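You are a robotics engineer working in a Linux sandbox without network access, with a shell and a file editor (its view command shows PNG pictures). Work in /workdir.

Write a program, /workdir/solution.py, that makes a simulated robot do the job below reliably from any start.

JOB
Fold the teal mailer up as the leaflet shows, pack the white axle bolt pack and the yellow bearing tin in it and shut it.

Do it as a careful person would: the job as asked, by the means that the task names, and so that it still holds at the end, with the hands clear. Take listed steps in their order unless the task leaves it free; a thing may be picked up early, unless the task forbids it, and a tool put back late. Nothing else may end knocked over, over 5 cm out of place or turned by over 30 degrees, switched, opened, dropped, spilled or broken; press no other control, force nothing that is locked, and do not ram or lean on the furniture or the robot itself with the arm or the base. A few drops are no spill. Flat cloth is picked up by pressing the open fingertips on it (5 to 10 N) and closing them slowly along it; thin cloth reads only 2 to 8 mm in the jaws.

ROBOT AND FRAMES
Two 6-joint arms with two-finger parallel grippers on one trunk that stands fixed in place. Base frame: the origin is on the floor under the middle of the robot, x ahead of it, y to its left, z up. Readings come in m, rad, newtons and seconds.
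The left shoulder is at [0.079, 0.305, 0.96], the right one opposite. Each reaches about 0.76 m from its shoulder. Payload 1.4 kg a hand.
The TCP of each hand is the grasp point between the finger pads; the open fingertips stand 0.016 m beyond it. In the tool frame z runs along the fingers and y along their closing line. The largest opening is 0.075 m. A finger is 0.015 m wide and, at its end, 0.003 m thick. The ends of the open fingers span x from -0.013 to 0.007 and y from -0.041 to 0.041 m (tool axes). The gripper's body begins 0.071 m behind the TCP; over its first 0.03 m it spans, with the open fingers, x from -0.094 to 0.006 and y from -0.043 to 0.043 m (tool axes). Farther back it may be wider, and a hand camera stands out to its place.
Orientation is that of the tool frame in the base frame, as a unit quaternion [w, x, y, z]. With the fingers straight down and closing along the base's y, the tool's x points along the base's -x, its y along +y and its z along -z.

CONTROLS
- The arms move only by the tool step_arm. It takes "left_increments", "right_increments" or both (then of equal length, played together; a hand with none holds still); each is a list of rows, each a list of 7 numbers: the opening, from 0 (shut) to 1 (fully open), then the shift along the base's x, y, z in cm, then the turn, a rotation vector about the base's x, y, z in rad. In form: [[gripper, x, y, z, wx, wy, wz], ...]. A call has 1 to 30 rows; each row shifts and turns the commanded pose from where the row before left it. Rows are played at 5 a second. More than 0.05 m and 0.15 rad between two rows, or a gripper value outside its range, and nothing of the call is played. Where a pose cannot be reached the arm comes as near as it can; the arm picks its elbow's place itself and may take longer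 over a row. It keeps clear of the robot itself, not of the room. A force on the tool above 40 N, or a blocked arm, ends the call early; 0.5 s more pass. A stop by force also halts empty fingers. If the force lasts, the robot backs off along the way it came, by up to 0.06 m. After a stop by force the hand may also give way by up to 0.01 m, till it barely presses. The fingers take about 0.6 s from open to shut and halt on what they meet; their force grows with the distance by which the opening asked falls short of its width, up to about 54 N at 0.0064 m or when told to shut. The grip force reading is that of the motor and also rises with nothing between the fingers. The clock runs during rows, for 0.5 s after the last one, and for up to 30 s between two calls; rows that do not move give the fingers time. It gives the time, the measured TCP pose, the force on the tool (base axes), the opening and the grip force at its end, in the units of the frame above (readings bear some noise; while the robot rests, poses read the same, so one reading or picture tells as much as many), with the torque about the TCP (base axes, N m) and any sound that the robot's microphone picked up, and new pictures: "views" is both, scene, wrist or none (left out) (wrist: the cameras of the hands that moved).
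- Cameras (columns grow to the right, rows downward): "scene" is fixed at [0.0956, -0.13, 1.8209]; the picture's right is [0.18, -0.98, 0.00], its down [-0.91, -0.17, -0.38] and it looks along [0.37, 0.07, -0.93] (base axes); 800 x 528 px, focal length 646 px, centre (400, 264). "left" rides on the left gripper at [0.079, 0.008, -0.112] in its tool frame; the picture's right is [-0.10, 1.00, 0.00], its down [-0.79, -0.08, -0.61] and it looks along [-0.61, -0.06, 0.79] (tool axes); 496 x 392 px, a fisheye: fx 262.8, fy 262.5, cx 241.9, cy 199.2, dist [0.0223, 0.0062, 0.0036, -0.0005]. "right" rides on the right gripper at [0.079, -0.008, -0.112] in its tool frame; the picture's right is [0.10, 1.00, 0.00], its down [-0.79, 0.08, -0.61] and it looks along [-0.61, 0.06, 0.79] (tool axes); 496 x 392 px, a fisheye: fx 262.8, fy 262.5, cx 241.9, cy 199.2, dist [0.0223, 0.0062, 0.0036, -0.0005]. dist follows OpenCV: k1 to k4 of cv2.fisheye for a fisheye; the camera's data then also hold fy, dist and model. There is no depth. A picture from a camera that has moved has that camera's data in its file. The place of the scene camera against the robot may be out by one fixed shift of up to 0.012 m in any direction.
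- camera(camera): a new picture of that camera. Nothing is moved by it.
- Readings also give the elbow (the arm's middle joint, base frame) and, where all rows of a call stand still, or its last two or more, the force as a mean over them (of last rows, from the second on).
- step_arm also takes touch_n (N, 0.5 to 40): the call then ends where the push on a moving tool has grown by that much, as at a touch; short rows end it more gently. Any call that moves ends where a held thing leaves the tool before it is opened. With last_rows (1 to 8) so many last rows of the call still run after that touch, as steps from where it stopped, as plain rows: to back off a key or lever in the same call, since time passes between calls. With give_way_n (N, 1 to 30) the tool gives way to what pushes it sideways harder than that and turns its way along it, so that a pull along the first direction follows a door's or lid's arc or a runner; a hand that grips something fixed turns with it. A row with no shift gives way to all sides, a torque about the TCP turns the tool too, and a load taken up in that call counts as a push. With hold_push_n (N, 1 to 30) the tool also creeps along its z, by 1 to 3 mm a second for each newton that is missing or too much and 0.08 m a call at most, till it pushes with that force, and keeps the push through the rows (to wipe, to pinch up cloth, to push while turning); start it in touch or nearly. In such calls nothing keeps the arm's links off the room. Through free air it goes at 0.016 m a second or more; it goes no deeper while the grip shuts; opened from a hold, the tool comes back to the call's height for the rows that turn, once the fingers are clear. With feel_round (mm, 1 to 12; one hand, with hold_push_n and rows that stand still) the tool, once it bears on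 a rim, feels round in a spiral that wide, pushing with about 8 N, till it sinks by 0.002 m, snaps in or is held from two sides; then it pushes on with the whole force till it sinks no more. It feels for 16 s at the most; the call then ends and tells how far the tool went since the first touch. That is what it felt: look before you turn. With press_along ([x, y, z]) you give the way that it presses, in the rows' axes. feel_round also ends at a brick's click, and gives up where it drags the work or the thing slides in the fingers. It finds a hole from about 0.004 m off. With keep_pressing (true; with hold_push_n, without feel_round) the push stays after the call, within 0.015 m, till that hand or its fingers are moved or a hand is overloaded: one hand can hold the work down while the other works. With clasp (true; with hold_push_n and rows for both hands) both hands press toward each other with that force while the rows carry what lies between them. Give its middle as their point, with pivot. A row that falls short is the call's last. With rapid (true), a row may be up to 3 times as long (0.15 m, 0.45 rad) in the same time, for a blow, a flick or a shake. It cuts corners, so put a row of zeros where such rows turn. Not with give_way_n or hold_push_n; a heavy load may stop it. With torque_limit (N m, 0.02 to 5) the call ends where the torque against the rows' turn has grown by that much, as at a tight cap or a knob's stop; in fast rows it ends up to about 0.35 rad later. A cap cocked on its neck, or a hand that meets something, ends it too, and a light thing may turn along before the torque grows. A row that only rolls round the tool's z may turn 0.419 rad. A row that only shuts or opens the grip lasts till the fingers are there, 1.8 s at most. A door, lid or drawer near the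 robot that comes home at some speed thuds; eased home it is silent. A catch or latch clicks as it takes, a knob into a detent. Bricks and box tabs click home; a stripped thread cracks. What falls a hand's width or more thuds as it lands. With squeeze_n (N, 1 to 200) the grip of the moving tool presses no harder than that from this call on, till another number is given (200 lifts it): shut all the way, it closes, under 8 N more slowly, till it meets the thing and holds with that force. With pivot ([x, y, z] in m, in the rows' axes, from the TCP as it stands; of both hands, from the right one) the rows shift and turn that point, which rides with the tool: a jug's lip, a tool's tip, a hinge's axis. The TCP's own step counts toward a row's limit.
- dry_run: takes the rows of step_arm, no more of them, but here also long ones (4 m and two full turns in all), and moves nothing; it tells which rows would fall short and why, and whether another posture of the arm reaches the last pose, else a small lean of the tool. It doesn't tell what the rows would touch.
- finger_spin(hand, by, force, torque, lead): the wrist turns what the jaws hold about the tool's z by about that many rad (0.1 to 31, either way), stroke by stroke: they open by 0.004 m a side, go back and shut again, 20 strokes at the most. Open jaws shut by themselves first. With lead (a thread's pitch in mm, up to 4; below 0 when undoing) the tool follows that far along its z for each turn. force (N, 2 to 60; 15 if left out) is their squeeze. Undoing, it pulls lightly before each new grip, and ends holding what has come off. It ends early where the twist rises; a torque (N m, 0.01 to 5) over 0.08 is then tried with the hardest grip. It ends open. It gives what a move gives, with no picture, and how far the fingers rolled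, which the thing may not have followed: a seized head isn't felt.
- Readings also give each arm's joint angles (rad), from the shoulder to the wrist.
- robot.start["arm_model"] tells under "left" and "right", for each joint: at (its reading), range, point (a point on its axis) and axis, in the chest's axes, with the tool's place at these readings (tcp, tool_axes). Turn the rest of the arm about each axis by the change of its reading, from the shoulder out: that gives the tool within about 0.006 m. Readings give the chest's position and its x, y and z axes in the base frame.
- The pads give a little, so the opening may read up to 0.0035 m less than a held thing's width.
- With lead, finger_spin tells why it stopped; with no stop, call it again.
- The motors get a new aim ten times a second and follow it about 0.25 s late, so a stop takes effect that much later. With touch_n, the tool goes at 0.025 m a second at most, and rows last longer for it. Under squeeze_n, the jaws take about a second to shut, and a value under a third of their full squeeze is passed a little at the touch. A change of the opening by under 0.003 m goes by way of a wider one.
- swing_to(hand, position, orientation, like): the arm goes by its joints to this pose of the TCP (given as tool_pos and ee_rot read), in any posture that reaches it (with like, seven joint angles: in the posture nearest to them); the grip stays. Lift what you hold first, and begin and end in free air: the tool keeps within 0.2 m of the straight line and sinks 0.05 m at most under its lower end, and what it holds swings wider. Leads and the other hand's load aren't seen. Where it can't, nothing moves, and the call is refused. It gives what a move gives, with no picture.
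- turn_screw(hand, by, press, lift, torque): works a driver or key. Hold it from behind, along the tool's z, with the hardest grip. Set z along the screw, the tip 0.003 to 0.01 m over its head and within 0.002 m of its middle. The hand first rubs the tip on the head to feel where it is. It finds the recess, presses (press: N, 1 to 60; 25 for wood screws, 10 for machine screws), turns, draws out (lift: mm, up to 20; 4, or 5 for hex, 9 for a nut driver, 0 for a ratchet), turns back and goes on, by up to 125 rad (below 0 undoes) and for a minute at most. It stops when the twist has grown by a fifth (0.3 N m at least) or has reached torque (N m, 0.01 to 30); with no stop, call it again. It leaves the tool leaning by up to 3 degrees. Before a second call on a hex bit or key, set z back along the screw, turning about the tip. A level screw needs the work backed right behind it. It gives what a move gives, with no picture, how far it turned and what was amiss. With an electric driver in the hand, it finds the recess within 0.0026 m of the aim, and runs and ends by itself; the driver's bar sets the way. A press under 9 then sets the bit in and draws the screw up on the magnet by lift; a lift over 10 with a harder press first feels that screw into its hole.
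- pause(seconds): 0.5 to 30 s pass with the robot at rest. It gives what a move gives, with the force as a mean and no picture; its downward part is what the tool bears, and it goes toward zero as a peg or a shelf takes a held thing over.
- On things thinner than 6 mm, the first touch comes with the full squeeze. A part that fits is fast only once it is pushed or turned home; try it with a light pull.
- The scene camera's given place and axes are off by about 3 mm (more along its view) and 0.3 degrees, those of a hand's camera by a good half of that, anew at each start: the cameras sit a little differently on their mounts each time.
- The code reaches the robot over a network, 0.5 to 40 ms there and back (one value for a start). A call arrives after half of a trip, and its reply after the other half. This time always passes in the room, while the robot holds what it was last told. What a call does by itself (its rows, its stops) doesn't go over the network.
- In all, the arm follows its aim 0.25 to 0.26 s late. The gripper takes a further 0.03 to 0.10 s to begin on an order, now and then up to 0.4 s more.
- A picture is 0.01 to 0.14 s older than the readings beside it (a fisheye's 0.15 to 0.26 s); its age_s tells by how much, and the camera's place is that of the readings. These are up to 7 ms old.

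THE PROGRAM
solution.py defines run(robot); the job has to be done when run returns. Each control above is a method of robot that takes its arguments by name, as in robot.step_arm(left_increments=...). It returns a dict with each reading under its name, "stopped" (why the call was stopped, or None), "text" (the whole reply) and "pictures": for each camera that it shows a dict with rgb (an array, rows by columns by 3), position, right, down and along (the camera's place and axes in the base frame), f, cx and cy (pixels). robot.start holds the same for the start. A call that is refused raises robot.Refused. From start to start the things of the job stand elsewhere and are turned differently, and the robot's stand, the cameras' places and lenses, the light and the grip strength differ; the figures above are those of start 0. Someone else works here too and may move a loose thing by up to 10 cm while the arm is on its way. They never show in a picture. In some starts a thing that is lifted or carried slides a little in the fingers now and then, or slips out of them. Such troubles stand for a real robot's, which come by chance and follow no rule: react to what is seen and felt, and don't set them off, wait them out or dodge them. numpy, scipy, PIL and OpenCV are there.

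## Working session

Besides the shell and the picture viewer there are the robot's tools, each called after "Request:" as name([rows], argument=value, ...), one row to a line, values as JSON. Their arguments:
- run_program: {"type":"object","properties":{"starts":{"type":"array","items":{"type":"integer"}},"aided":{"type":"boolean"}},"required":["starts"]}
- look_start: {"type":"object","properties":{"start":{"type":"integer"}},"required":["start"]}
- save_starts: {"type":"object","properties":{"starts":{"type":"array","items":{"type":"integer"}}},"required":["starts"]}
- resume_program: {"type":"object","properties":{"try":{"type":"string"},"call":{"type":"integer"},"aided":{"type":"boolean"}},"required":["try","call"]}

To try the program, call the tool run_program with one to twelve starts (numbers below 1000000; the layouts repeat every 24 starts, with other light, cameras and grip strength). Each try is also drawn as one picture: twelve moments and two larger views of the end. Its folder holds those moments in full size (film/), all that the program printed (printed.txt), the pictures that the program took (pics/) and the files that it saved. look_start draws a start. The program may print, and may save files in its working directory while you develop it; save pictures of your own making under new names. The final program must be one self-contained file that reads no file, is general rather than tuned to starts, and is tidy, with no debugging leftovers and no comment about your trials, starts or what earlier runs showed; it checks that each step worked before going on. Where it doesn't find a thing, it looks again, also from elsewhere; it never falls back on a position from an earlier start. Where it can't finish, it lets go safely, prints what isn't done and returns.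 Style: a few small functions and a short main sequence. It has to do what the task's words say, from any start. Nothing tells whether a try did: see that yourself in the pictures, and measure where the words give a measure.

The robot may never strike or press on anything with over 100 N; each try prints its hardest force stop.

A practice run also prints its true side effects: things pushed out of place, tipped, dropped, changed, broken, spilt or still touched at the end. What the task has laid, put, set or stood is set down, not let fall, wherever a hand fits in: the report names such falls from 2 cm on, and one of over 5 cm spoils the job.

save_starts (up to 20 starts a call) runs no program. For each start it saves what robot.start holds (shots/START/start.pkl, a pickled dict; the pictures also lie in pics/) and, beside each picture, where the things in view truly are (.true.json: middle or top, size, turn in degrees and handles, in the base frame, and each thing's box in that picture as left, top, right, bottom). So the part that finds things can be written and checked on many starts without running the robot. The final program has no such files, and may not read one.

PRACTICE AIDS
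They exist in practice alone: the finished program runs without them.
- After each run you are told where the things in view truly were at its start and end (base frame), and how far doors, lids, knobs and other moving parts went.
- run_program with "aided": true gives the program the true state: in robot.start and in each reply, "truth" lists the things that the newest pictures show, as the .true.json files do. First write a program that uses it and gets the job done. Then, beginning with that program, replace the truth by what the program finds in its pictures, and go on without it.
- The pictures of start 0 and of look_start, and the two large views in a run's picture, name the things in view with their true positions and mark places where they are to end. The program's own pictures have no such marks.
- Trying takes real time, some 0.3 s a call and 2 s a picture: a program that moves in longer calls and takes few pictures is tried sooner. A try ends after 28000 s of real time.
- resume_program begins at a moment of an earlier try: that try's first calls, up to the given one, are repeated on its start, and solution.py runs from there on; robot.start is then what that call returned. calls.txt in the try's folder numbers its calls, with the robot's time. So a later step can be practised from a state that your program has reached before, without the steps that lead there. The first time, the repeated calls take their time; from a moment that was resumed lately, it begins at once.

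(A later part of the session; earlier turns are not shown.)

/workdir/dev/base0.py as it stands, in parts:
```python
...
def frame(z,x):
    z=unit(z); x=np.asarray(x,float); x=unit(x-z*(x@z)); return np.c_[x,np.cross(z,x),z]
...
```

View /workdir/start0/pics/000_scene.png

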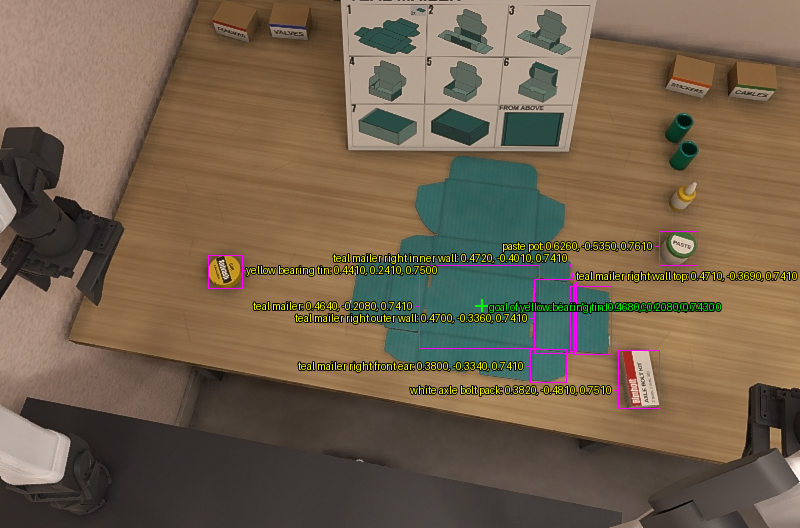

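```bash
cd /workdir; cat shots/0/pics/000_scene.true.json | python3 -m json.tool --compact | head -c 5000; echo; cat dev/e4.py; cat runs/015_start4/printed.txt | tail -40; ls runs/015_start4/ runs/015_start4/film runs/015_start4/pics; cat runs/015_start4/calls.txt
```

```text
{"time_s":0.0,"things":[{"name":"teal mailer","centre":[0.464,-0.208,0.741],"size":[0.196,0.123,0.003],"yaw":-88.0,"tilt":0,"foot_top_z":[0.74,0.743],"box":[419,265,539,348]},{"name":"white axle bolt pack","centre":[0.382,-0.481,0.751],"size":[0.09,0.044,0.022],"yaw":13.0,"tilt":0,"foot_top_z":[0.74,0.762],"box":[618,350,659,408]},{"name":"teal mailer inside","top":[0.468,-0.208,0.743],"size":[0.152,0.096],"yaw":-88.0},{"name":"yellow bearing tin","centre":[0.441,0.241,0.75],"size":[0.055,0.055,0.021],"yaw":-148.0,"tilt":0,"foot_top_z":[0.74,0.761],"box":[208,255,242,288]},{"name":"teal mailer right front ear","centre":[0.38,-0.334,0.741],"handles":[[0.384,-0.356,0.741]],"moves":"turns","axis":[-1.0,-0.04,0.0],"pivot":[0.377,-0.306,0.741],"now":-0.0,"shut_open":[90.0,0.0],"box":[530,349,566,382]},{"name":"teal mailer right inner wall","centre":[0.472,-0.401,0.741],"handles":[[0.473,-0.422,0.741]],"moves":"turns","axis":[-1.0,-0.04,0.0],"pivot":[0.471,-0.372,0.741],"now":0.0,"shut_open":[90.0,0.0],"box":[574,286,611,354]},{"name":"teal mailer right wall top","centre":[0.471,-0.369,0.741],"moves":"turns","axis":[-1.0,-0.04,0.0],"pivot":[0.471,-0.365,0.741],"now":0.0,"shut_open":[90.0,0.0],"box":[570,286,576,351]},{"name":"teal mailer right outer wall","centre":[0.47,-0.336,0.741],"moves":"turns","axis":[-1.0,-0.04,0.0],"pivot":[0.468,-0.306,0.741],"now":0.0,"shut_open":[90.0,0.0],"box":[534,279,573,353]},{"name":"paste pot","centre":[0.626,-0.535,0.761],"size":[0.049,0.049,0.042],"yaw":-100.0,"tilt":0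,"foot_top_z":[0.74,0.782],"box":[659,231,697,265]}]}

def run(robot):
    b=Bot(robot)
    a=np.radians(-85);B=np.array([[np.cos(a),-np.sin(a),0],[np.sin(a),np.cos(a),0],[0,0,1]]);O=np.array([.418,-.018,.74])
    P=lambda u,v,w: O+B@np.array([u,v,w])/1000
    U,V,W=B.T
    b.show=lambda h: print(h[0],'tip',(B.T@(b.pos(h)+.016*b.ori(h)[:,2]-O)*1000).round(0),'F',b.last[h+'_force'],end=' ')
    def tr():
        t={q['name'][12:]:q for q in b.last['truth']}; print([t.get('right '+n,{}).get('now') for n in('outer wall','wall top','inner wall')],t['']['tilt'])
    RH=frame(-W+.6*U,-V); R=frame(-W-.7*U,-V)
    b.p['left']=np.array([.4101,-.0469,.73]);b.R['left']=frame([.0314,-.599,-1],[-.9986,-.052,0])
    T=lambda u,z,R=R,g=0: (P(u,0,z)-.016*R[:,2],R,g)
    b.go(left=[T(30,30,RH),T(-80,30,RH),T(-80,-25,RH)],right=[(b.p["right"]+.06*U,None,1),T(250,30,R,1)],step=.01); b.go(right=[T(250,30)]*4+[T(160,20)])
    for u,z,hold in((85,42,0),(85,42,20),(65,30,0),(65,30,0),(65,30,20),(50,15,0),(50,-10,0),(50,-10,20)):
        b.go(right=[T(120,30),T(90,44),T(u,z)],step=.015,views='wrist'); tr()
        if hold: b.r.pause(seconds=hold)
        b.go(right=[T(90,44),T(160,20)],step=.02,views='wrist'); tr()
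    b.r.pause(seconds=30); b.last=b.cam('right'); tr()
    b.save()
l tip [-75.   1.   6.] F [-3.5, 4.5, 11.3] r tip [252.   0.  29.] F [-0.1, -0.1, -0.2] r tip [164.   1.  17.] F [-2.8, 0.1, -0.3] r tip [96.  2. 37.] F [-2.8, -2.9, 1.4] [99.9, 3.1, 2.3] 0
r tip [160.   0.  20.] F [-1.0, -0.1, 0.6] [47.8, 4.8, 3.8] 0
r tip [96.  1. 37.] F [2.5, -2.1, -0.7] [100.2, 3.1, 2.3] 0
r tip [161.   1.  20.] F [-1.5, 0.1, 0.5] [57.9, 3.4, 2.6] 0
r tip [76.  1. 29.] F [0.5, -3.0, 0.5] [132.9, 4.6, 4.0] 0
r tip [159.   1.  19.] F [-4.5, 0.9, 0.9] [64.8, 4.6, 4.0] 0
r tip [74.  1. 31.] F [-0.1, -3.1, 1.5] [132.8, 4.8, 4.0] 0
r tip [160.  -0.  21.] F [-1.1, 0.5, 0.4] [67.7, 4.8, 4.0] 0
r tip [72.  1. 29.] F [-4.1, -2.4, 2.0] [136.1, 4.8, 4.0] 0
r tip [159.  -0.  20.] F [-5.4, 0.9, 1.4] [81.2, 4.8, 4.0] 0
r tip [71. -1. 24.] F [-1.7, -8.8, 6.7] [141.0, 4.8, 4.0] 0
r tip [159.  -0.  19.] F [-0.3, 1.3, 0.0] [82.0, 4.8, 4.0] 0
r tip [71. -0. 23.] F [-6.4, -14.6, 17.7] [142.1, 4.8, 4.0] 0
r tip [159.  -2.  20.] F [-2.1, 0.2, 0.1] [82.8, 4.8, 4.0] 0
r tip [71. -2. 23.] F [-6.8, -15.6, 18.7] [142.1, 4.8, 4.0] 0
r tip [158.  -1.  19.] F [-5.0, 0.1, 1.0] [84.4, 4.8, 4.0] 0
[84.3, 4.8, 4.0] 0
runs/015_start4/:
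calls.txt
film
film.png
log.pkl
pics
printed.txt
solution.py

runs/015_start4/film:
00_72s.png
01_80s.png
02_86s.png
03_86s.png
04_109s.png
05_116s.png
06_140s.png
07_149s.png
08_175s.png
09_175s.png
10_207s.png
11_207s.png

runs/015_start4/pics:
055_right.json
055_right.png
059_right.json
059_right.png
060_right.json
060_right.png
062_right.json
062_right.png
065_right.json
065_right.png
066_right.json
066_right.png
067_right.json
067_right.png
068_right.json
068_right.png
070_right.json
070_right.png
071_right.json
071_right.png
074_right.json
074_right.png
075_right.json
075_right.png
076_right.json
076_right.png
077_right.json
077_right.png
079_right.json
079_right.png
080_right.json
080_right.png
083_right.json
083_right.png
086_right.json
086_right.png
1 2.0 s step_arm
2 3.3 s step_arm
3 4.8 s step_arm
4 6.0 s step_arm
5 7.1 s step_arm
6 8.2 s step_arm
7 9.3 s step_arm
8 10.4 s step_arm
9 11.3 s step_arm
10 13.1 s step_arm
11 14.2 s step_arm
12 15.3 s step_arm
13 16.7 s step_arm
14 18.0 s step_arm
15 19.5 s step_arm
16 20.7 s step_arm
17 21.6 s step_arm
18 22.5 s step_arm
19 23.6 s step_arm
20 24.8 s step_arm
21 26.1 s step_arm
22 27.2 s step_arm
23 30.7 s step_arm
24 35.0 s step_arm
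25 38.6 s step_arm
26 49.1 s pause
27 49.1 s camera
28 52.2 s step_arm
29 54.5 s step_arm
30 55.4 s step_arm
31 56.8 s step_arm
32 58.1 s step_arm
33 59.4 s step_arm
34 60.7 s step_arm
35 62.9 s step_arm
36 65.6 s step_arm
37 68.3 s step_arm
38 71.7 s step_arm
39 75.0 s step_arm
40 80.1 s step_arm
41 82.6 s step_arm
42 84.6 s step_arm
43 86.1 s step_arm
44 88.0 s step_arm
45 108.5 s pause
46 110.0 s step_arm
47 112.2 s step_arm
48 113.9 s step_arm
49 116.0 s step_arm
50 117.7 s step_arm
51 119.9 s step_arm
52 140.4 s pause
53 142.1 s step_arm
54 144.6 s step_arm
55 146.6 s step_arm
56 149.3 s step_arm
57 151.4 s step_arm
58 154.1 s step_arm
59 174.7 s pause
60 176.8 s step_arm
61 207.3 s pause
62 207.3 s camera
```

View /workdir/runs/015_start4/film.png

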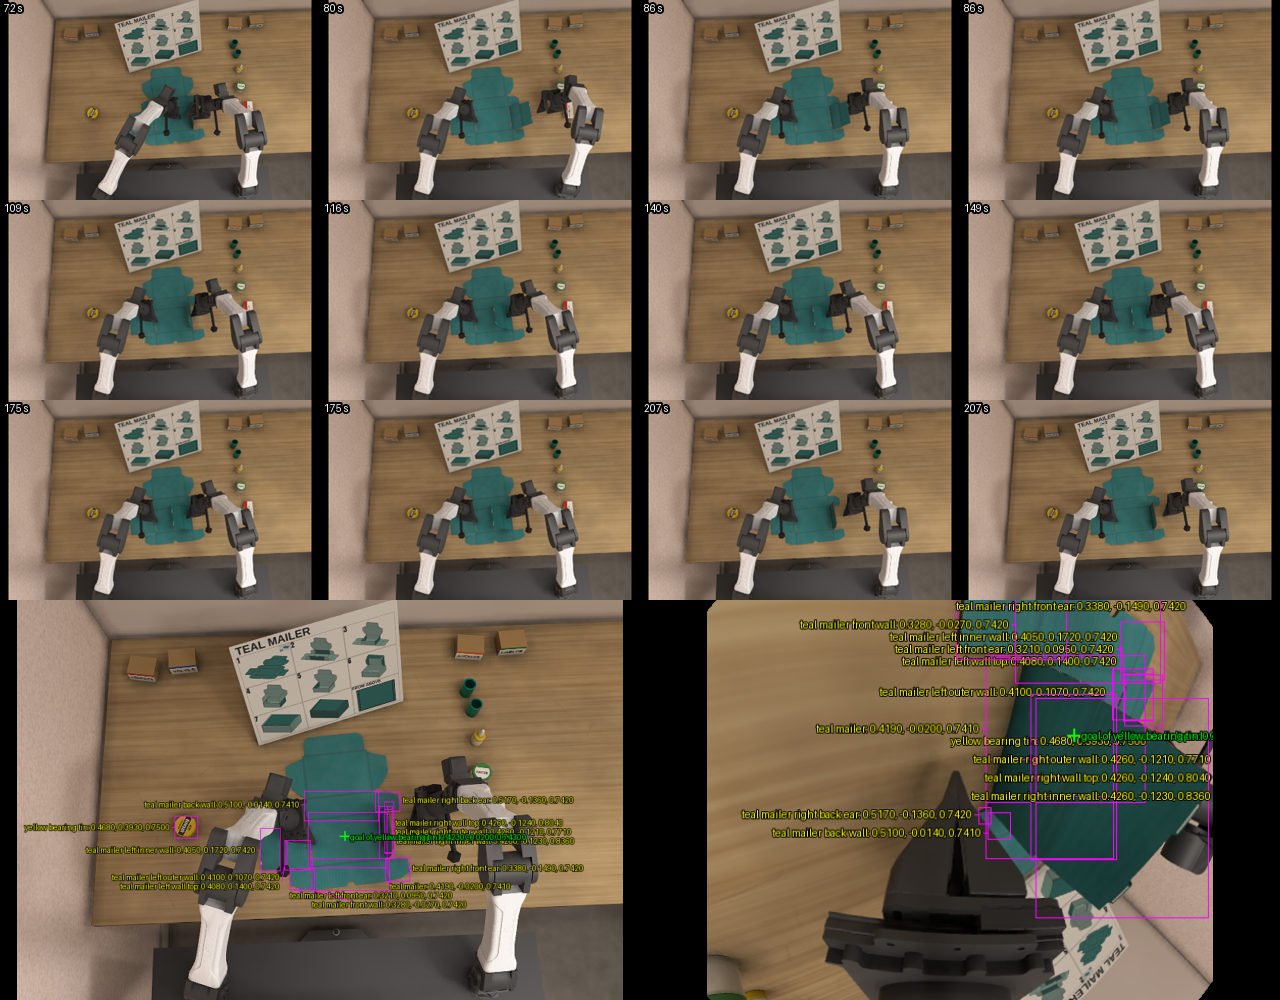

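```bash
cd /workdir; ls pics; python3 dev/mont.py /tmp/m.png 3 1 runs/015_start4/pics/055_right.png runs/015_start4/pics/060_right.png runs/015_start4/pics/086_right.png runs/013_start4/pics/*.png | tail -1; ls runs/013_start4/pics/; cat dev/mont.py; cat runs/015_start4/pics/086_right.json
```

```text
a.png
m0.png
m1.png
m2.png
m3.png
r0.png
z0.png
037_right.json
037_right.png
041_right.json
041_right.png
042_right.json
042_right.png
043_right.json
043_right.png
044_right.json
044_right.png
045_right.json
045_right.png
047_right.json
047_right.png
048_right.json
048_right.png
049_right.json
049_right.png
051_right.json
051_right.png
052_right.json
052_right.png
import sys,glob,cv2,numpy as np,os
# usage: mont.py out cols scale files...
out,cols,sc=sys.argv[1],int(sys.argv[2]),float(sys.argv[3]);fs=sys.argv[4:]
ims=[]
for f in fs:
    im=cv2.imread(f); im=cv2.resize(im,None,fx=sc,fy=sc,interpolation=cv2.INTER_CUBIC if sc>1 else cv2.INTER_AREA)
    im=(255*(im/255.)**.7).astype(np.uint8)
    cv2.putText(im,os.path.basename(f)[:-4],(4,14),0,.5,(0,255,255),1); ims.append(im)
h=max(i.shape[0] for i in ims);w=max(i.shape[1] for i in ims)
W=np.zeros((h*((len(ims)+cols-1)//cols),w*cols,3),np.uint8)
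for k,i in enumerate(ims): W[k//cols*h:k//cols*h+i.shape[0],k%cols*w:k%cols*w+i.shape[1]]=i
cv2.imwrite(out,W)
{"position": [0.36, -0.2638, 0.8584], "right": [-0.1683, 0.802, 0.573], "down": [0.8053, -0.2234, 0.5492], "along": [0.5685, 0.5539, -0.6082], "f": 262.8, "cx": 241.9, "cy": 199.2, "fy": 262.5, "dist": [0.0223, 0.0062, 0.0036, -0.0005], "model": "fisheye", "age_s": 0.242}
```

```bash
cd /workdir; python3 - <<'E'
import json,glob
S=set()
for i in range(24):
    for f in glob.glob(f'shots/{i}/pics/*.true.json'):
        for t in json.load(open(f))['things']:
            if 'size' in t: S.add((t['name'],tuple(t['size'])))
            elif 'shut_open' in t: S.add((t['name'],tuple(t['shut_open'])))
for s in sorted(S): print(s)
E
cat dev/rect.py; python3 - <<'E'
import pickle
s=pickle.load(open('/workdir/shots/4/start.pkl','rb'))
print(s.keys()); print(s['text'][:1500])
E
```

```text
('lube dropper', (0.029, 0.029, 0.078))
('paste pot', (0.049, 0.049, 0.042))
('teal mailer', (0.196, 0.123, 0.003))
('teal mailer back wall', (90.0, 0.0))
('teal mailer front wall', (90.0, 0.0))
('teal mailer inside', (0.152, 0.096))
('teal mailer left back ear', (90.0, 0.0))
('teal mailer left front ear', (90.0, 0.0))
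('teal mailer left inner wall', (90.0, 0.0))
('teal mailer left lid wing', (90.0, 0.0))
('teal mailer left outer wall', (90.0, 0.0))
('teal mailer left wall top', (90.0, 0.0))
('teal mailer lid', (90.0, 0.0))
('teal mailer right back ear', (90.0, 0.0))
('teal mailer right front ear', (90.0, 0.0))
('teal mailer right inner wall', (90.0, 0.0))
('teal mailer right lid wing', (90.0, 0.0))
('teal mailer right outer wall', (90.0, 0.0))
('teal mailer right wall top', (90.0, 0.0))
('teal mailer tuck flap', (90.0, 0.0))
('white axle bolt pack', (0.09, 0.044, 0.022))
('yellow bearing tin', (0.055, 0.055, 0.021))
import json,pickle,numpy as np,cv2
def proj(c,P):
    d=P-np.array(c['position']);x=d@np.array(c['right']);y=d@np.array(c['down']);z=d@np.array(c['along'])
    return np.stack([c['cx']+c['f']*x/z,c['cy']+c['f']*y/z],-1)
s=0
d=pickle.load(open(f'shots/{s}/start.pkl','rb'));c=d['pictures']['scene']
t=json.load(open(f'shots/{s}/pics/000_scene.true.json'))['things'][0]
a=np.radians(t['yaw']);U=np.array([np.cos(a),np.sin(a),0]);V=np.array([-np.sin(a),np.cos(a),0])
k=3
uu,vv=np.meshgrid(np.arange(-240*k,240*k)/k/1000,np.arange(310*k,-140*k,-1)/k/1000)
P=np.array([*t['centre'][:2],.743])+uu[...,None]*U+vv[...,None]*V
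m=proj(c,P).astype(np.float32)
im=cv2.remap(c['rgb'],m[...,0],m[...,1],cv2.INTER_CUBIC)
im=cv2.convertScaleAbs(im,alpha=1.5)
for u in range(-240,240,20):
    for v in range(-140,310,20):
        cv2.circle(im,((u+240)*k,(310-v)*k),1,(255,0,0),-1)
    cv2.putText(im,str(u),((u+240)*k-10,12),0,.4,(0,0,0))
for v in range(-140,310,20): cv2.putText(im,str(v),(0,(310-v)*k+4),0,.4,(0,0,0))
cv2.imwrite('pics/r0.png',im[...,::-1])
# pivots in the blank's frame
acc={}
for s in range(24):
    for cam in ['scene','left','right']:
        T=json.load(open(f'shots/{s}/pics/000_{cam}.true.json'))['things']
        m=[t for t in T if t['name']=='teal mailer']
        if not m: continue
        t=m[0];a=np.radians(t['yaw']);R=np.array([[np.cos(a),np.sin(a),0],[-np.sin(a),np.cos(a),0],[0,0,1]])
        for q in T:
            if 'pivot' in q:
                acc.setdefault(q['name'],[]).append(np.r_[R@(np.array(q['pivot'])-t['centre']),R@(np.array(q['centre'])-t['centre'])]*1000)
for n,v in sorted(acc.items()): print(n,len(v),np.mean(v,0).round(1))
dict_keys(['stopped', 'text', 'time', 'left_tool_pos', 'left_ee_rot', 'left_force', 'left_moment', 'left_width', 'left_gripper_force', 'left_joint angles', 'left_elbow', 'right_tool_pos', 'right_ee_rot', 'right_force', 'right_moment', 'right_width', 'right_gripper_force', 'right_joint angles', 'right_elbow', 'chest position', 'chest axes', 'pictures', 'arm_model'])
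time: 0.0
left_tool_pos: [0.3408, 0.1992, 0.9526]
left_ee_rot: [0.002, 0.0, 1.0, -0.003]
left_force: [0.1, 0.8, -0.8]
left_moment: [-0.04, 0.0, 0.01]
left_width: 0.075
left_gripper_force: 0.1
left_joint angles: [0.298, 0.26, 0.0, 1.639, 1.239, 1.567, 0.3]
left_elbow: [0.1449, 0.2725, 1.2139]
right_tool_pos: [0.3164, -0.097, 0.9522]
right_ee_rot: [-0.008, -0.002, 1.0, -0.004]
right_force: [-0.7, -0.1, 0.3]
right_moment: [0.04, 0.02, 0.02]
right_width: 0.075
right_gripper_force: 0.1
right_joint angles: [0.593, 0.367, 0.0, 1.503, 1.29, 1.569, 0.592]
right_elbow: [0.1552, -0.2366, 1.207]
chest position: [0.0001, -0.0002, 0.9599]
chest axes: [[1.0, 0.0, 0.0], [0.0, 1.0, 0.0], [0.0, 0.0, 1.0]]
```

View /workdir/pics/r0.png

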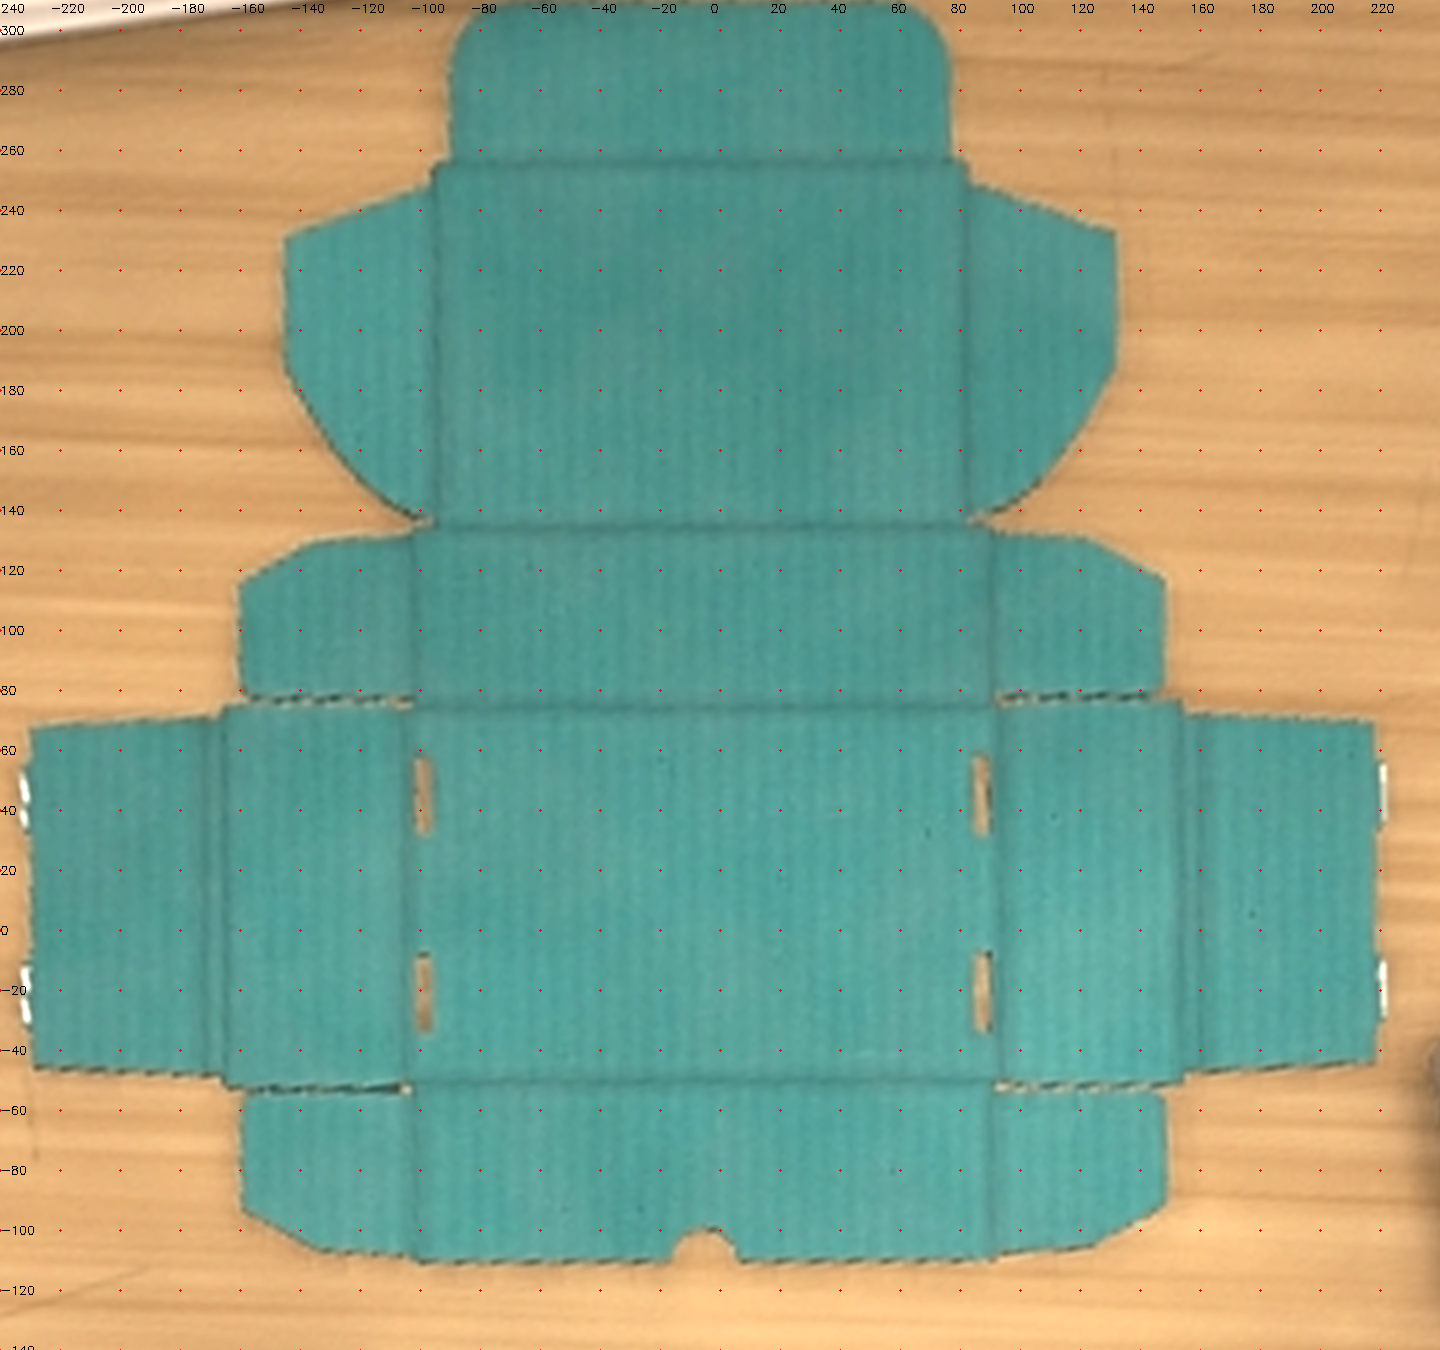

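```bash
mkdir -p /workdir/src && cd /workdir && cat > src/10_geometry.py <<'E'
import re

import cv2
import numpy as np
from scipy.spatial.transform import Rotation

# Lengths are in mm and angles in degrees; only the Arms class speaks the robot's units.
# The box frame sits on the table under the middle of the mailer's floor:
# u runs to the right side wall, v to the lid, w up.
U, V, W = np.eye(3)
HANDS = ("left", "right")
SIDE = {"left": -1, "right": 1}
TABLE = 740.0
CARD = 3.0
JAW = 75.0
TIP = 16.0


# ---------------------------------------------------------------- geometry

def unit(v):
    v = np.asarray(v, float)
    return v / np.linalg.norm(v)


def sin(a):
    return np.sin(np.radians(a))


def cos(a):
    return np.cos(np.radians(a))


def wrap(a, period=360):
    return (a + period / 2) % period - period / 2


def pose(R=np.eye(3), p=(0, 0, 0)):
    T = np.eye(4)
    T[:3, :3], T[:3, 3] = R, p
    return T


def turn(axis, angle, about=(0, 0, 0)):
    """The rotation by angle round the line through about."""
    x, y, z = unit(axis)
    K = np.array([[0, -z, y], [z, 0, -x], [-y, x, 0]])
    R = np.eye(3) + sin(angle) * K + (1 - cos(angle)) * K @ K
    return pose(R, about - R @ about)


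def shift(*p):
    return pose(p=np.ravel(p))


def inverse(T):
    return pose(T[:3, :3].T, -T[:3, :3].T @ T[:3, 3])


def apply(T, points):
    return np.asarray(points, float) @ T[:3, :3].T + T[:3, 3]


def on_table(x, y, yaw):
    return shift(x, y, TABLE) @ turn(W, yaw)


def yaw_of(T):
    return np.degrees(np.arctan2(T[1, 0], T[0, 0]))


def rotvec(R):
    return Rotation.from_matrix(R[:3, :3]).as_rotvec()


# ---------------------------------------------------------------- the mailer

def mirrored(half):
    return half + [(-u, v) for u, v in half[::-1]]


def build_panels():
    """name: (parent, a point of the crease, the way outward, outline), all as the blank lies flat."""
    panels = {
        "floor": (None, (0, 0), (0, 1), mirrored([(98, -61.5), (98, 61.5)])),
        "front": ("floor", (0, -61.5), (0, -1),
                  mirrored([(0.1, -110), (7.5, -113), (11, -120.5), (95, -120.5), (95, -61.5)])),
        "back": ("floor", (0, 61.5), (0, 1), mirrored([(95, 61.5), (95, 120.5)])),
        "lid": ("back", (0, 120.5), (0, 1), mirrored([(88.5, 120.5), (88.5, 240)])),
        "tuck": ("lid", (0, 240), (0, 1),
                 mirrored([(82.5, 240), (82.5, 273), (80, 282.5), (72.5, 290), (63, 292.5)])),
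    }
    ear = [(95, 64.5), (152, 64.5), (152, 102), (129, 116), (95, 118.5)]
    wing = [(87, 122.5), (99, 127), (112, 138), (126, 154), (137.5, 175), (137.5, 217), (87, 234)]
    for side, s in SIDE.items():
        for name, parent, u0, outline in (
                ("front ear", "front", 95, [(u, -v) for u, v in ear]),
                ("back ear", "back", 95, ear),
                ("wing", "lid", 87, wing),
                ("outer", "floor", 98, [(98, -61.5), (157.3, -61.5), (157.3, 61.5), (98, 61.5)]),
                ("top", side + " outer", 157.3, [(157.3, -58.5), (164, -58.5), (164, 58.5), (157.3, 58.5)]),
                ("inner", side + " top", 164, [(164, -58), (221.5, -55), (221.5, 55), (164, 58)])):
            panels[f"{side} {name}"] = (parent, (s * u0, 0), (s, 0), [(s * u, v) for u, v in outline])
    return panels


PANELS = build_panels()


def panel_poses(folds):
    """For each panel the map from the flat blank (w = 0 in the middle of the card) to the box frame."""
    poses = {"floor": shift(0, 0, CARD / 2)}
    for name, (parent, crease, out, _) in PANELS.items():
        if parent:
            poses[name] = poses[parent] @ turn((out[1], -out[0], 0), folds.get(name, 0), np.array([*crease, 0.]))
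    return poses
E
cat > src/20_arms.py <<'E'


# ---------------------------------------------------------------- the arms

JOINT_LOW = np.array([-2.58, -1.53, .035, -1.535, .035, -2.059])
JOINT_HIGH = np.array([3.01, 2.059, 3.05, 1.535, 3.106, 2.059])


def joints(hand, T):
    """The joint angles (rad) for a tool pose and the places of elbow and wrist, or None."""
    s, x, z = -SIDE[hand], T[:3, 0], T[:3, 2]
    upper, fore = 264.0, 252.2
    wrist, base = T[:3, 3] - 166 * z - 44.5 * x, np.array([60, 300 * s, 960.])
    swing = np.arctan2(wrist[1] - base[1], wrist[0] - base[0])
    out = np.array([np.cos(swing), np.sin(swing), 0])
    across = np.array([-out[1], out[0], 0])
    link = unit(z - across * (z @ across))
    knuckle, shoulder = wrist - 74 * link, base + 20 * out
    reach, rise = (knuckle - shoulder) @ out, (knuckle - shoulder)[2]
    span = np.hypot(reach, rise)
    if span >= upper + fore:
        return None
    up = np.arctan2(rise, reach) + np.arccos(np.clip((upper ** 2 + span ** 2 - fore ** 2) / (2 * upper * span), -1, 1))
    elbow = shoulder + upper * (np.cos(up) * out + np.sin(up) * W)
    down = np.arctan2((knuckle - elbow)[2], (knuckle - elbow) @ out)
    x0 = np.cross(across, link)
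    q = [-s * swing, np.pi / 2 - up, up - down + .2405,
         wrap(down - np.arctan2(link[2], link @ out), 2 * np.pi) - .2405,
         np.pi / 2 + s * np.arcsin(np.clip(z @ across, -1, 1)),
         -s * np.arctan2(x @ np.cross(z, x0), x @ x0)]
    return np.array(q), (elbow, knuckle, wrist)


def joint_room(hand, T):
    """How far (rad) the arm stays from its nearest joint limit at a tool pose."""
    found = joints(hand, T)
    return -9 if found is None else min((found[0] - JOINT_LOW).min(), (JOINT_HIGH - found[0]).min())


def attitude(toward, lean, camera):
    """Fingers down, the hand leaning by lean to the azimuth toward, its camera to the azimuth camera."""
    upright = pose(np.array([[cos(camera), sin(camera), 0], [sin(camera), -cos(camera), 0], [0, 0, -1]]))
    return turn((-sin(toward), cos(toward), 0), lean) @ upright


def tip_at(point, A, offset=0.0):
    """The tool pose with attitude A whose fingertip, offset along the closing line, is at point."""
    return shift(point) @ A @ shift(0, -offset, -TIP)


def between(A, B, t):
    R = Rotation.from_rotvec(t * rotvec(B @ inverse(A))).as_matrix() @ A[:3, :3]
    return pose(R, A[:3, 3] + t * (B[:3, 3] - A[:3, 3]))


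class Arms:
    """Moves the hands along lists of (pose, opening) and keeps track of what was commanded."""

    def __init__(self, robot):
        self.robot, self.reply = robot, robot.start
        self.aim = {h: self.tool(h) for h in HANDS}
        self.opening = {h: min(JAW, self.width(h)) for h in HANDS}

    def tool(self, hand):
        w, x, y, z = self.reply[hand + "_ee_rot"]
        return pose(Rotation.from_quat([x, y, z, w]).as_matrix(), 1000 * np.array(self.reply[hand + "_tool_pos"]))

    def width(self, hand):
        return 1000 * self.reply[hand + "_width"]

    def rows(self, ways, step):
        """Cuts the ways into rows; the hands pass their waypoints together."""
        rows = {h: [] for h in ways}
        at = {h: (self.aim[h], self.opening[h]) for h in ways}
        for i in range(max(map(len, ways.values()))):
            legs = {}
            for h, way in ways.items():
                T, opening = way[i] if i < len(way) else at[h]
                T, opening = at[h][0] if T is None else T, at[h][1] if opening is None else opening
                legs[h] = np.r_[T[:3, 3] - at[h][0][:3, 3], rotvec(T @ inverse(at[h][0]))]
                at[h] = T, opening
            n = max(1, *(int(np.ceil(max(np.linalg.norm(d[:3]) / step, np.linalg.norm(d[3:]) / min(.14, step / 150))))
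                         for d in legs.values()))
            for h, d in legs.items():
                rows[h] += [[at[h][1] / JAW, *map(float, d[:3] / n / 10), *map(float, d[3:] / n)]] * n
        return rows

    def move(self, ways, step=35, **options):
        """Plays the ways, step mm a row; tells whether they were played to the end."""
        rows = self.rows(ways, step)
        for i in range(0, max(map(len, rows.values())), 30):
            part = {h: r[i:i + 30] for h, r in rows.items()}
            self.reply = self.robot.step_arm(**{h + "_increments": r for h, r in part.items()}, **options)
            short = re.search(r"out of reach[^\n]*?row (\d+)", self.reply["text"])
            for h, r in part.items():
                for row in r[:int(short.group(1))] if short else r:
                    R = Rotation.from_rotvec(row[4:]).as_matrix() @ self.aim[h][:3, :3]
                    self.aim[h], self.opening[h] = pose(R, self.aim[h][:3, 3] + 10 * np.array(row[1:4])), row[0] * JAW
                if self.reply["stopped"]:
                    self.aim[h] = self.tool(h)
            if short or self.reply["stopped"]:
                return False
        return True

    def wait(self, seconds):
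        self.reply = self.robot.pause(seconds=seconds)
E
cat > dev/check.py <<'E'
# offline clearance + viewer (dev only)
def _box(x0,x1,y0,y1,z0,z1): return np.array([(x,y,z) for x in(x0,x1) for y in(y0,y1) for z in(z0,z1)],float)
def _fill(V,n=4):
    g=np.linspace(0,1,n);a,b,c=[m.ravel()[:,None] for m in np.meshgrid(g,g,g,indexing='ij')]
    return sum(V[4*i+2*j+k]*(a if i else 1-a)*(b if j else 1-b)*(c if k else 1-c) for i in(0,1) for j in(0,1) for k in(0,1))
def hand_parts(op):
    P={}
    S=[(0,-5,3),(10,-13,5),(20,-22,7),(40,-38,11),(60,-58,17),(80,-97,22)]
    for sg in(-1,1):
        for i in range(len(S)-1):
            (s0,x0,t0),(s1,x1,t1)=S[i],S[i+1];h=op/2
            o=lambda t:min(h+t,max(46,h+3))
            P[f'f{"+" if sg>0 else "-"}{i}']=np.array([(x,sg*y,16-s) for s,xm,t in((s0,x0,t0),(s1,x1,t1)) for x in(xm,6) for y in(h,o(t))],float)
    P['body']=_box(-98,8,-43,43,-100,-68); P['motor']=_box(-74,-15,-29,29,-166,-100)
    P['bar']=_box(-15,79,-10,10,-133,-118); P['cam']=_box(64,95,-22,22,-133,-100)
    return P
_HP={}
def hand_points(op):
    k=round(op)
    if k not in _HP:
        P=hand_parts(k);pts=[_fill(v,4 if n[0]=='f' else 6) for n,v in P.items()]
        _HP[k]=(np.vstack(pts),np.concatenate([[n]*len(p) for n,p in zip(P,pts)]))
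    return _HP[k]
def arm_spheres(h,T):
    r=joints(h,T)
    if r is None: return np.zeros((0,3))
    E,J,Wr=r[1]; return np.vstack([np.linspace(E,J,10),np.linspace(J,Wr,4)])
def poly_dist(q,O):
    O=np.array(O,float);A=O;D=np.roll(O,-1,0)-O;rel=q[:,None,:2]-A
    t=np.clip((rel*D).sum(2)/(D*D).sum(1),0,1);d=np.linalg.norm(rel-t[...,None]*D,axis=2).min(1)
    y0,y1=A[:,1],A[:,1]+D[:,1];cr=((y0>q[:,1:2])!=(y1>q[:,1:2]))&(q[:,:1]<A[:,0]+(q[:,1:2]-y0)*D[:,0]/np.where(D[:,1]==0,1e-9,D[:,1]))
    return np.hypot(np.where(cr.sum(1)%2,0,d),q[:,2])-1.5
def clear(B,folds,hands,lim=12,skip=()):
    """hands: {h:(T_world,op)} -> text of near things"""
    PP=panel_poses(folds);out=[];W_={}
    for h,(T,op) in hands.items():
        pts,names=hand_points(op);w=apply(T,pts);sp=arm_spheres(h,T);W_[h]=(w,sp)
        r=joints(h,T);m=joint_room(h,T)
        s=f'{h[0]} room {m:.2f}'+('' if r is None or m>.25 else f' q{np.argmin(np.minimum(r[0]-JOINT_LOW,JOINT_HIGH-r[0]))+1}')
        far=np.array([n[0]!='f' or n[2] not in'01' for n in names])
        i=np.argmin(np.where(far,w[:,2],9e9))
        if w[i,2]-TABLE<lim: s+=f' table:{names[i]}={w[i,2]-TABLE:.0f}'
        if len(sp) and sp[:,2].min()-38-TABLE<lim: s+=f' table:arm={sp[:,2].min()-38-TABLE:.0f}'
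        for n,(_,_,_,O) in PANELS.items():
            if n in skip: continue
            Ti=inverse(B@PP[n]);d=poly_dist(apply(Ti,w),O);i=np.argmin(d);j=np.argmin(np.where(far,d,9e9))
            if d[j]<lim: s+=f' [{n}:{names[j]}={d[j]:.0f}]'
            elif d[i]<lim/2: s+=f' ({n}:{d[i]:.0f})'
            if len(sp):
                d=poly_dist(apply(Ti,sp),O).min()-38
                if d<lim: s+=f' [{n}:arm={d:.0f}]'
        out.append(s)
    if len(W_)==2:
        from scipy.spatial import cKDTree as K
        (a,sa),(b,sb)=W_.values();d=K(a).query(b)[0].min()
        if len(sa) and len(sb): d=min(d,K(sa).query(b)[0].min()-38,K(sb).query(a)[0].min()-38,K(sa).query(sb)[0].min()-76)
        out.append(f'hands {d:.0f}')
    return ' | '.join(out)
def draw(B,folds,hands,size=330,k=.55,views=((-90,90),(-90,0),(0,0))):
    from scipy.spatial import ConvexHull
    PP=panel_poses(folds);Bi=inverse(B);polys=[]
    for n,(_,_,_,O) in PANELS.items(): polys.append((apply(PP[n],np.c_[np.array(O,float),np.zeros(len(O))]),(150,160,60),0))
    for h,(T,op) in hands.items():
        col=(90,90,200) if h=='right' else (200,120,90)
        for n,v in hand_parts(op).items(): polys.append((apply(Bi@T,v),col,1))
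        for c in arm_spheres(h,T)[5:]: polys.append((apply(Bi,c[None]),col,2))
    ims=[]
    for az,el in views:
        e=np.array([cos(az)*cos(el),sin(az)*cos(el),sin(el)]);r=np.array([-sin(az),cos(az),0]);u=np.cross(e,r)
        im=np.full((size,size,3),255,np.uint8);c0=np.array([0,0,110])
        pr=lambda P:np.int32(np.c_[size/2+k*(P-c0)@r,size/2-k*(P-c0)@u]*8)
        if el<10: y=int(size/2+k*110);cv2.line(im,(0,y),(size,y),(0,0,0),1)
        for P,col,kind in sorted(polys,key=lambda p:(p[0]@e).mean()):
            q=pr(P);o=im.copy()
            if kind==2: cv2.circle(o,tuple(map(int,q[0])),int(38*k*8),col,-1,cv2.LINE_AA,3);im=cv2.addWeighted(o,.2,im,.8,0);continue
            if kind: q=cv2.convexHull(q)
            cv2.fillPoly(o,[q],col,cv2.LINE_AA,3);im=cv2.addWeighted(o,.5,im,.5,0);cv2.polylines(im,[q],True,(40,40,40),1,cv2.LINE_AA,3)
        ims.append(im)
    return np.vstack(ims)
E
cat > dev/lab.py <<'E'
# practice helpers (dev only)
import pickle,os,glob,time as _time
TRUE_NAMES={'front wall':'front','back wall':'back','lid':'lid','tuck flap':'tuck'}
for _s in SIDE:
    TRUE_NAMES.update({f'{_s} front ear':f'{_s} front ear',f'{_s} back ear':f'{_s} back ear',f'{_s} lid wing':f'{_s} wing',f'{_s} outer wall':f'{_s} outer',f'{_s} wall top':f'{_s} top',f'{_s} inner wall':f'{_s} inner'})
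class Spy:
    """wraps the robot: logs replies and truth, keeps state for resuming"""
    def __init__(s,r): s.r=r;s.start=r.start;s.Refused=r.Refused;s.log=[];s.folds={};s.B=None;s.tilt=0;s.things={};s.states={};s.fresh=set();s.eat(r.start)
    def eat(s,r):
        t=r.get('truth') or []
        if isinstance(t,dict): t=t['things']
        if t: s.fresh=set()
        for q in t:
            s.things[q['name']]=q;n=TRUE_NAMES.get(q['name'][12:])
            if n and 'now' in q: s.folds[n]=q['now'];s.fresh.add(n)
            if q['name']=='teal mailer': s.B=on_table(1000*q['centre'][0],1000*q['centre'][1],q['yaw']);s.tilt=q['tilt'];s.z=q['centre'][2];s.fresh.add('floor')
    def __getattr__(s,n):
        f=getattr(s.r,n)
        def g(**k):
            r=f(**k);s.eat(r);s.log.append((n,k,r))
            if n!='dry_run':
                x=[l for l in r['text'].split('\n') if l and not l.startswith(('left_','right_','chest','time','Pictures','picture')) and 'joints allow' not in l]
                if (x and n!='camera') or r['stopped']: print('  |',r['stopped'] or '',' | '.join(x)[:400])
            return r
        return g
class Lab(Arms):
    def __init__(s,robot):
        s.spy=Spy(robot);super().__init__(s.spy);s.keep={}
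        if robot.start['time']>0:
            for f in sorted(glob.glob('/workdir/runs/*/states.pkl'))[::-1]:
                st=pickle.load(open(f,'rb')).get(s.key())
                if st: s.aim,s.opening,s.keep,s.spy.folds,s.spy.B=st;print('resumed from',f);break
            else: print('NO STATE')
    def key(s): return (round(s.reply['time'],1),tuple(np.round(s.reply['right_tool_pos'],3)),tuple(np.round(s.reply['left_tool_pos'],3)))
    def snap(s):
        import copy
        s.spy.states[s.key()]=copy.deepcopy((s.aim,s.opening,s.keep,s.spy.folds,s.spy.B));pickle.dump(s.spy.states,open('states.pkl','wb'))
    def move(s,ways,step=35,**o):
        for h,w in ways.items():
            for T,_ in w:
                if T is not None and joint_room(h,T)<0: print('LIMIT',h,T[:3,3].round(),joint_room(h,T))
        ok=super().move(ways,step,**o);s.snap();return ok
    def wait(s,t): super().wait(t);s.snap()
    def go(s,step=35,B=None,left=None,right=None,**o):
        B=s.keep['B'] if B is None else B
        return s.move({h:[(None if T is None else B@T,g) for T,g in w] for h,w in(('left',left),('right',right)) if w},step,**o)
    def see(s,*cams):
        for c in cams: s.spy.camera(camera=c)
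    def sync(s,cam='scene'): s.see(cam);s.keep['B']=s.spy.B
    def say(s,tag='',hands=HANDS,names=None,off=0):
        sp=s.spy;Bi=inverse(s.keep['B']);t=f"t{s.reply['time']:.0f} {tag}:"
        for h in hands: t+=f" {h[0]}{apply(Bi@s.tool(h),[0,off,TIP]).round().astype(int).tolist()} w{s.width(h):.0f} F{(Bi[:3,:3]@s.reply[h+'_force']).round().astype(int).tolist()}"
        D=Bi@sp.B;t+=f" box({D[0,3]:.0f},{D[1,3]:.0f},{yaw_of(D):.0f},t{sp.tilt},z{sp.z*1000-741:.0f})"
        print(t,' '.join(f"{n}{'=' if n in sp.fresh else '~'}{sp.folds[n]:.0f}" for n in names or sp.folds if n in sp.folds and(names or abs(sp.folds[n])>1)))
    def save(s): pickle.dump([(n,k,r) for n,k,r in s.spy.log if r.get('pictures')],open('log.pkl','wb'))
E
cat > dev/all.py <<'E'
import glob as _g
for _f in sorted(_g.glob('/workdir/src/*.py'))+['/workdir/dev/check.py','/workdir/dev/lab.py']: exec(compile(open(_f).read(),_f,'exec'))
E
cat > dev/p1.py <<'E'
exec(open('/workdir/dev/all.py').read())
B=on_table(418,-18,-85)
hold=B@tip_at((-50,20,3),attitude(180,35,-150))
ims=[]
for th,lean in((0,30),(30,30),(60,30),(90,20),(120,10),(140,5)):
    r=59 if th<50 else 45
    A=attitude(-90,lean,0)
    T=B@tip_at((45,-61.5-r*cos(th),r*sin(th)),A,37.5)
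    print(th,(inverse(B)@T)[:3,:].round(1)[:,1],clear(B,{'front':th},{'left':(hold,0),'right':(T,75)}))
    ims.append(draw(B,{'front':th},{'left':(hold,0),'right':(T,75)},size=260,k=.45))
cv2.imwrite('/tmp/v.png',np.hstack(ims))
E
python3 dev/p1.py
```

```text
0 [-0.  -0.9 -0.5] l room 1.02 [floor:f+2=11] | r room 0.80 (front:0) | hands 81
30 [-0.  -0.9 -0.5] l room 1.02 [floor:f+2=11] | r room 0.84 (front:-0) | hands 83
60 [-0.  -0.9 -0.5] l room 1.02 [floor:f+2=11] | r room 0.93 [front:f+2=3] | hands 61
90 [ 0.  -0.9 -0.3] l room 1.02 [floor:f+2=11] | r room 1.09 [front:f+2=6] | hands 25
120 [-0.  -1.  -0.2] l room 1.02 [floor:f+2=11] | r room 0.84 [front:f+2=11] | hands 3
140 [-0.  -1.  -0.1] l room 1.02 [floor:f+2=11] | r room 0.72 (front:-1) | hands 2
```

View /tmp/v.png

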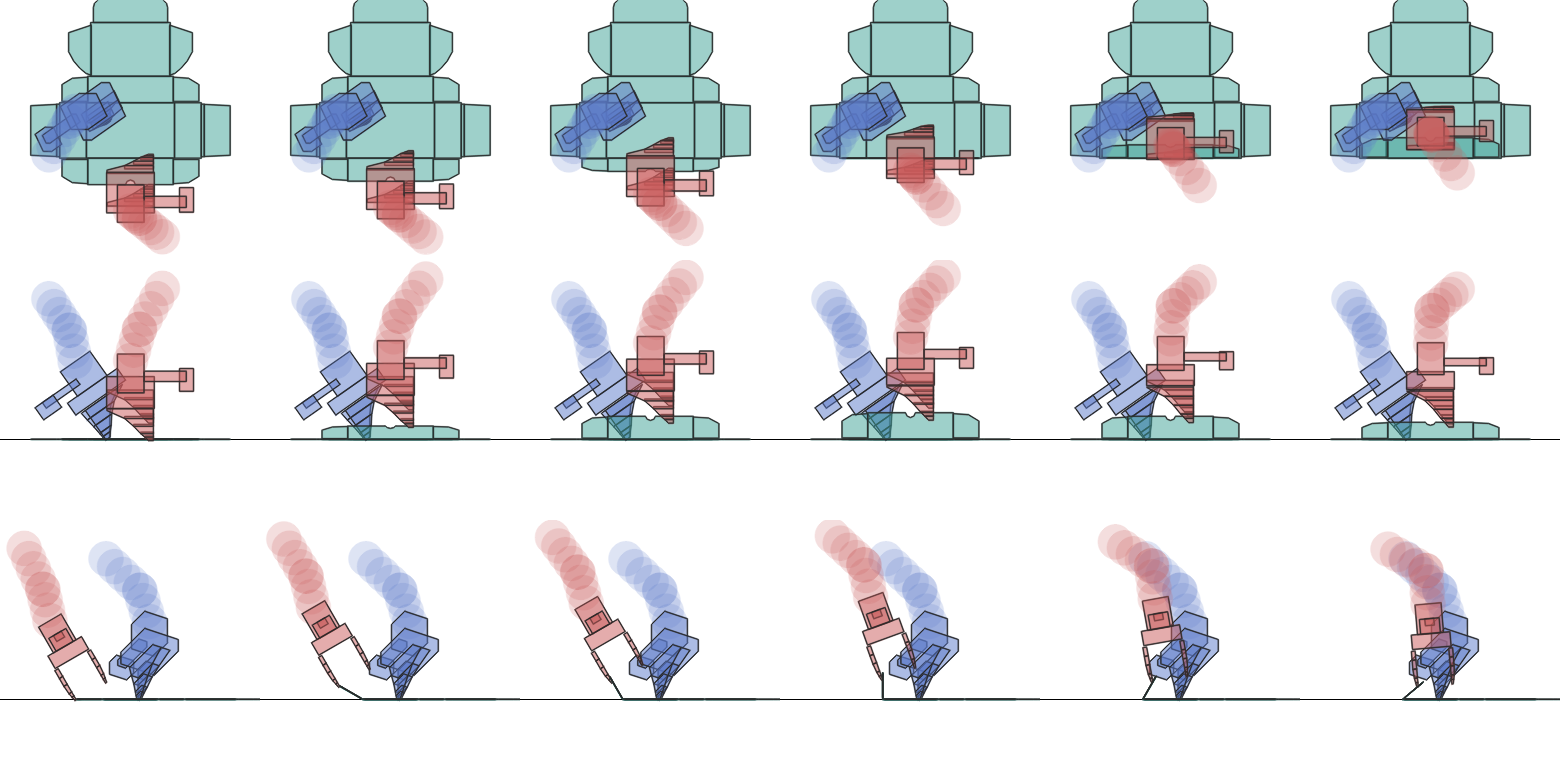

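```bash
cd /workdir && cat > dev/x.sh <<'E'
#!/bin/bash
# build an experiment: solution.py = all + given file
cd /workdir; (echo "exec(open('/workdir/dev/all.py').read())"; cat "$@") > solution.py; python3 -c "compile(open('solution.py').read(),'s','exec')"
E
chmod +x dev/x.sh; cat > dev/e5.py <<'E'
def run(robot):
    a=Lab(robot);a.sync()
    H=attitude(180,30,-120);A=attitude(-90,30,0)
    S=lambda v,w,A=A:(tip_at((60,v,w),A,37.5),75)
    a.go(left=[(tip_at((-70,20,120),H),0),(tip_at((-70,20,15),H),0)],right=[S(-135,120),S(-135,25)])
    a.go(left=[(tip_at((-70,20,-32),H),0)],step=12)
    a.sync('right');a.say('hold',off=37.5)
    a.go(right=[S(-130,-5)],step=8,views='wrist');a.say('table',['right'],['front'],37.5)
    pre=25
    a.go(right=[S(-120.5+pre,-5)],step=6,views='wrist');a.say('pre',['right'],['front'],37.5)
    for th in(5,12,20,30,40,50):
        a.go(right=[S(-61.5-(59-pre)*cos(th),1.5+(59-pre)*sin(th)+6)],step=5,views='wrist');a.say(f'th{th}',['right'],['front'],37.5)
    a.save()
E
dev/x.sh dev/e5.py
```

```text
(no output)
```

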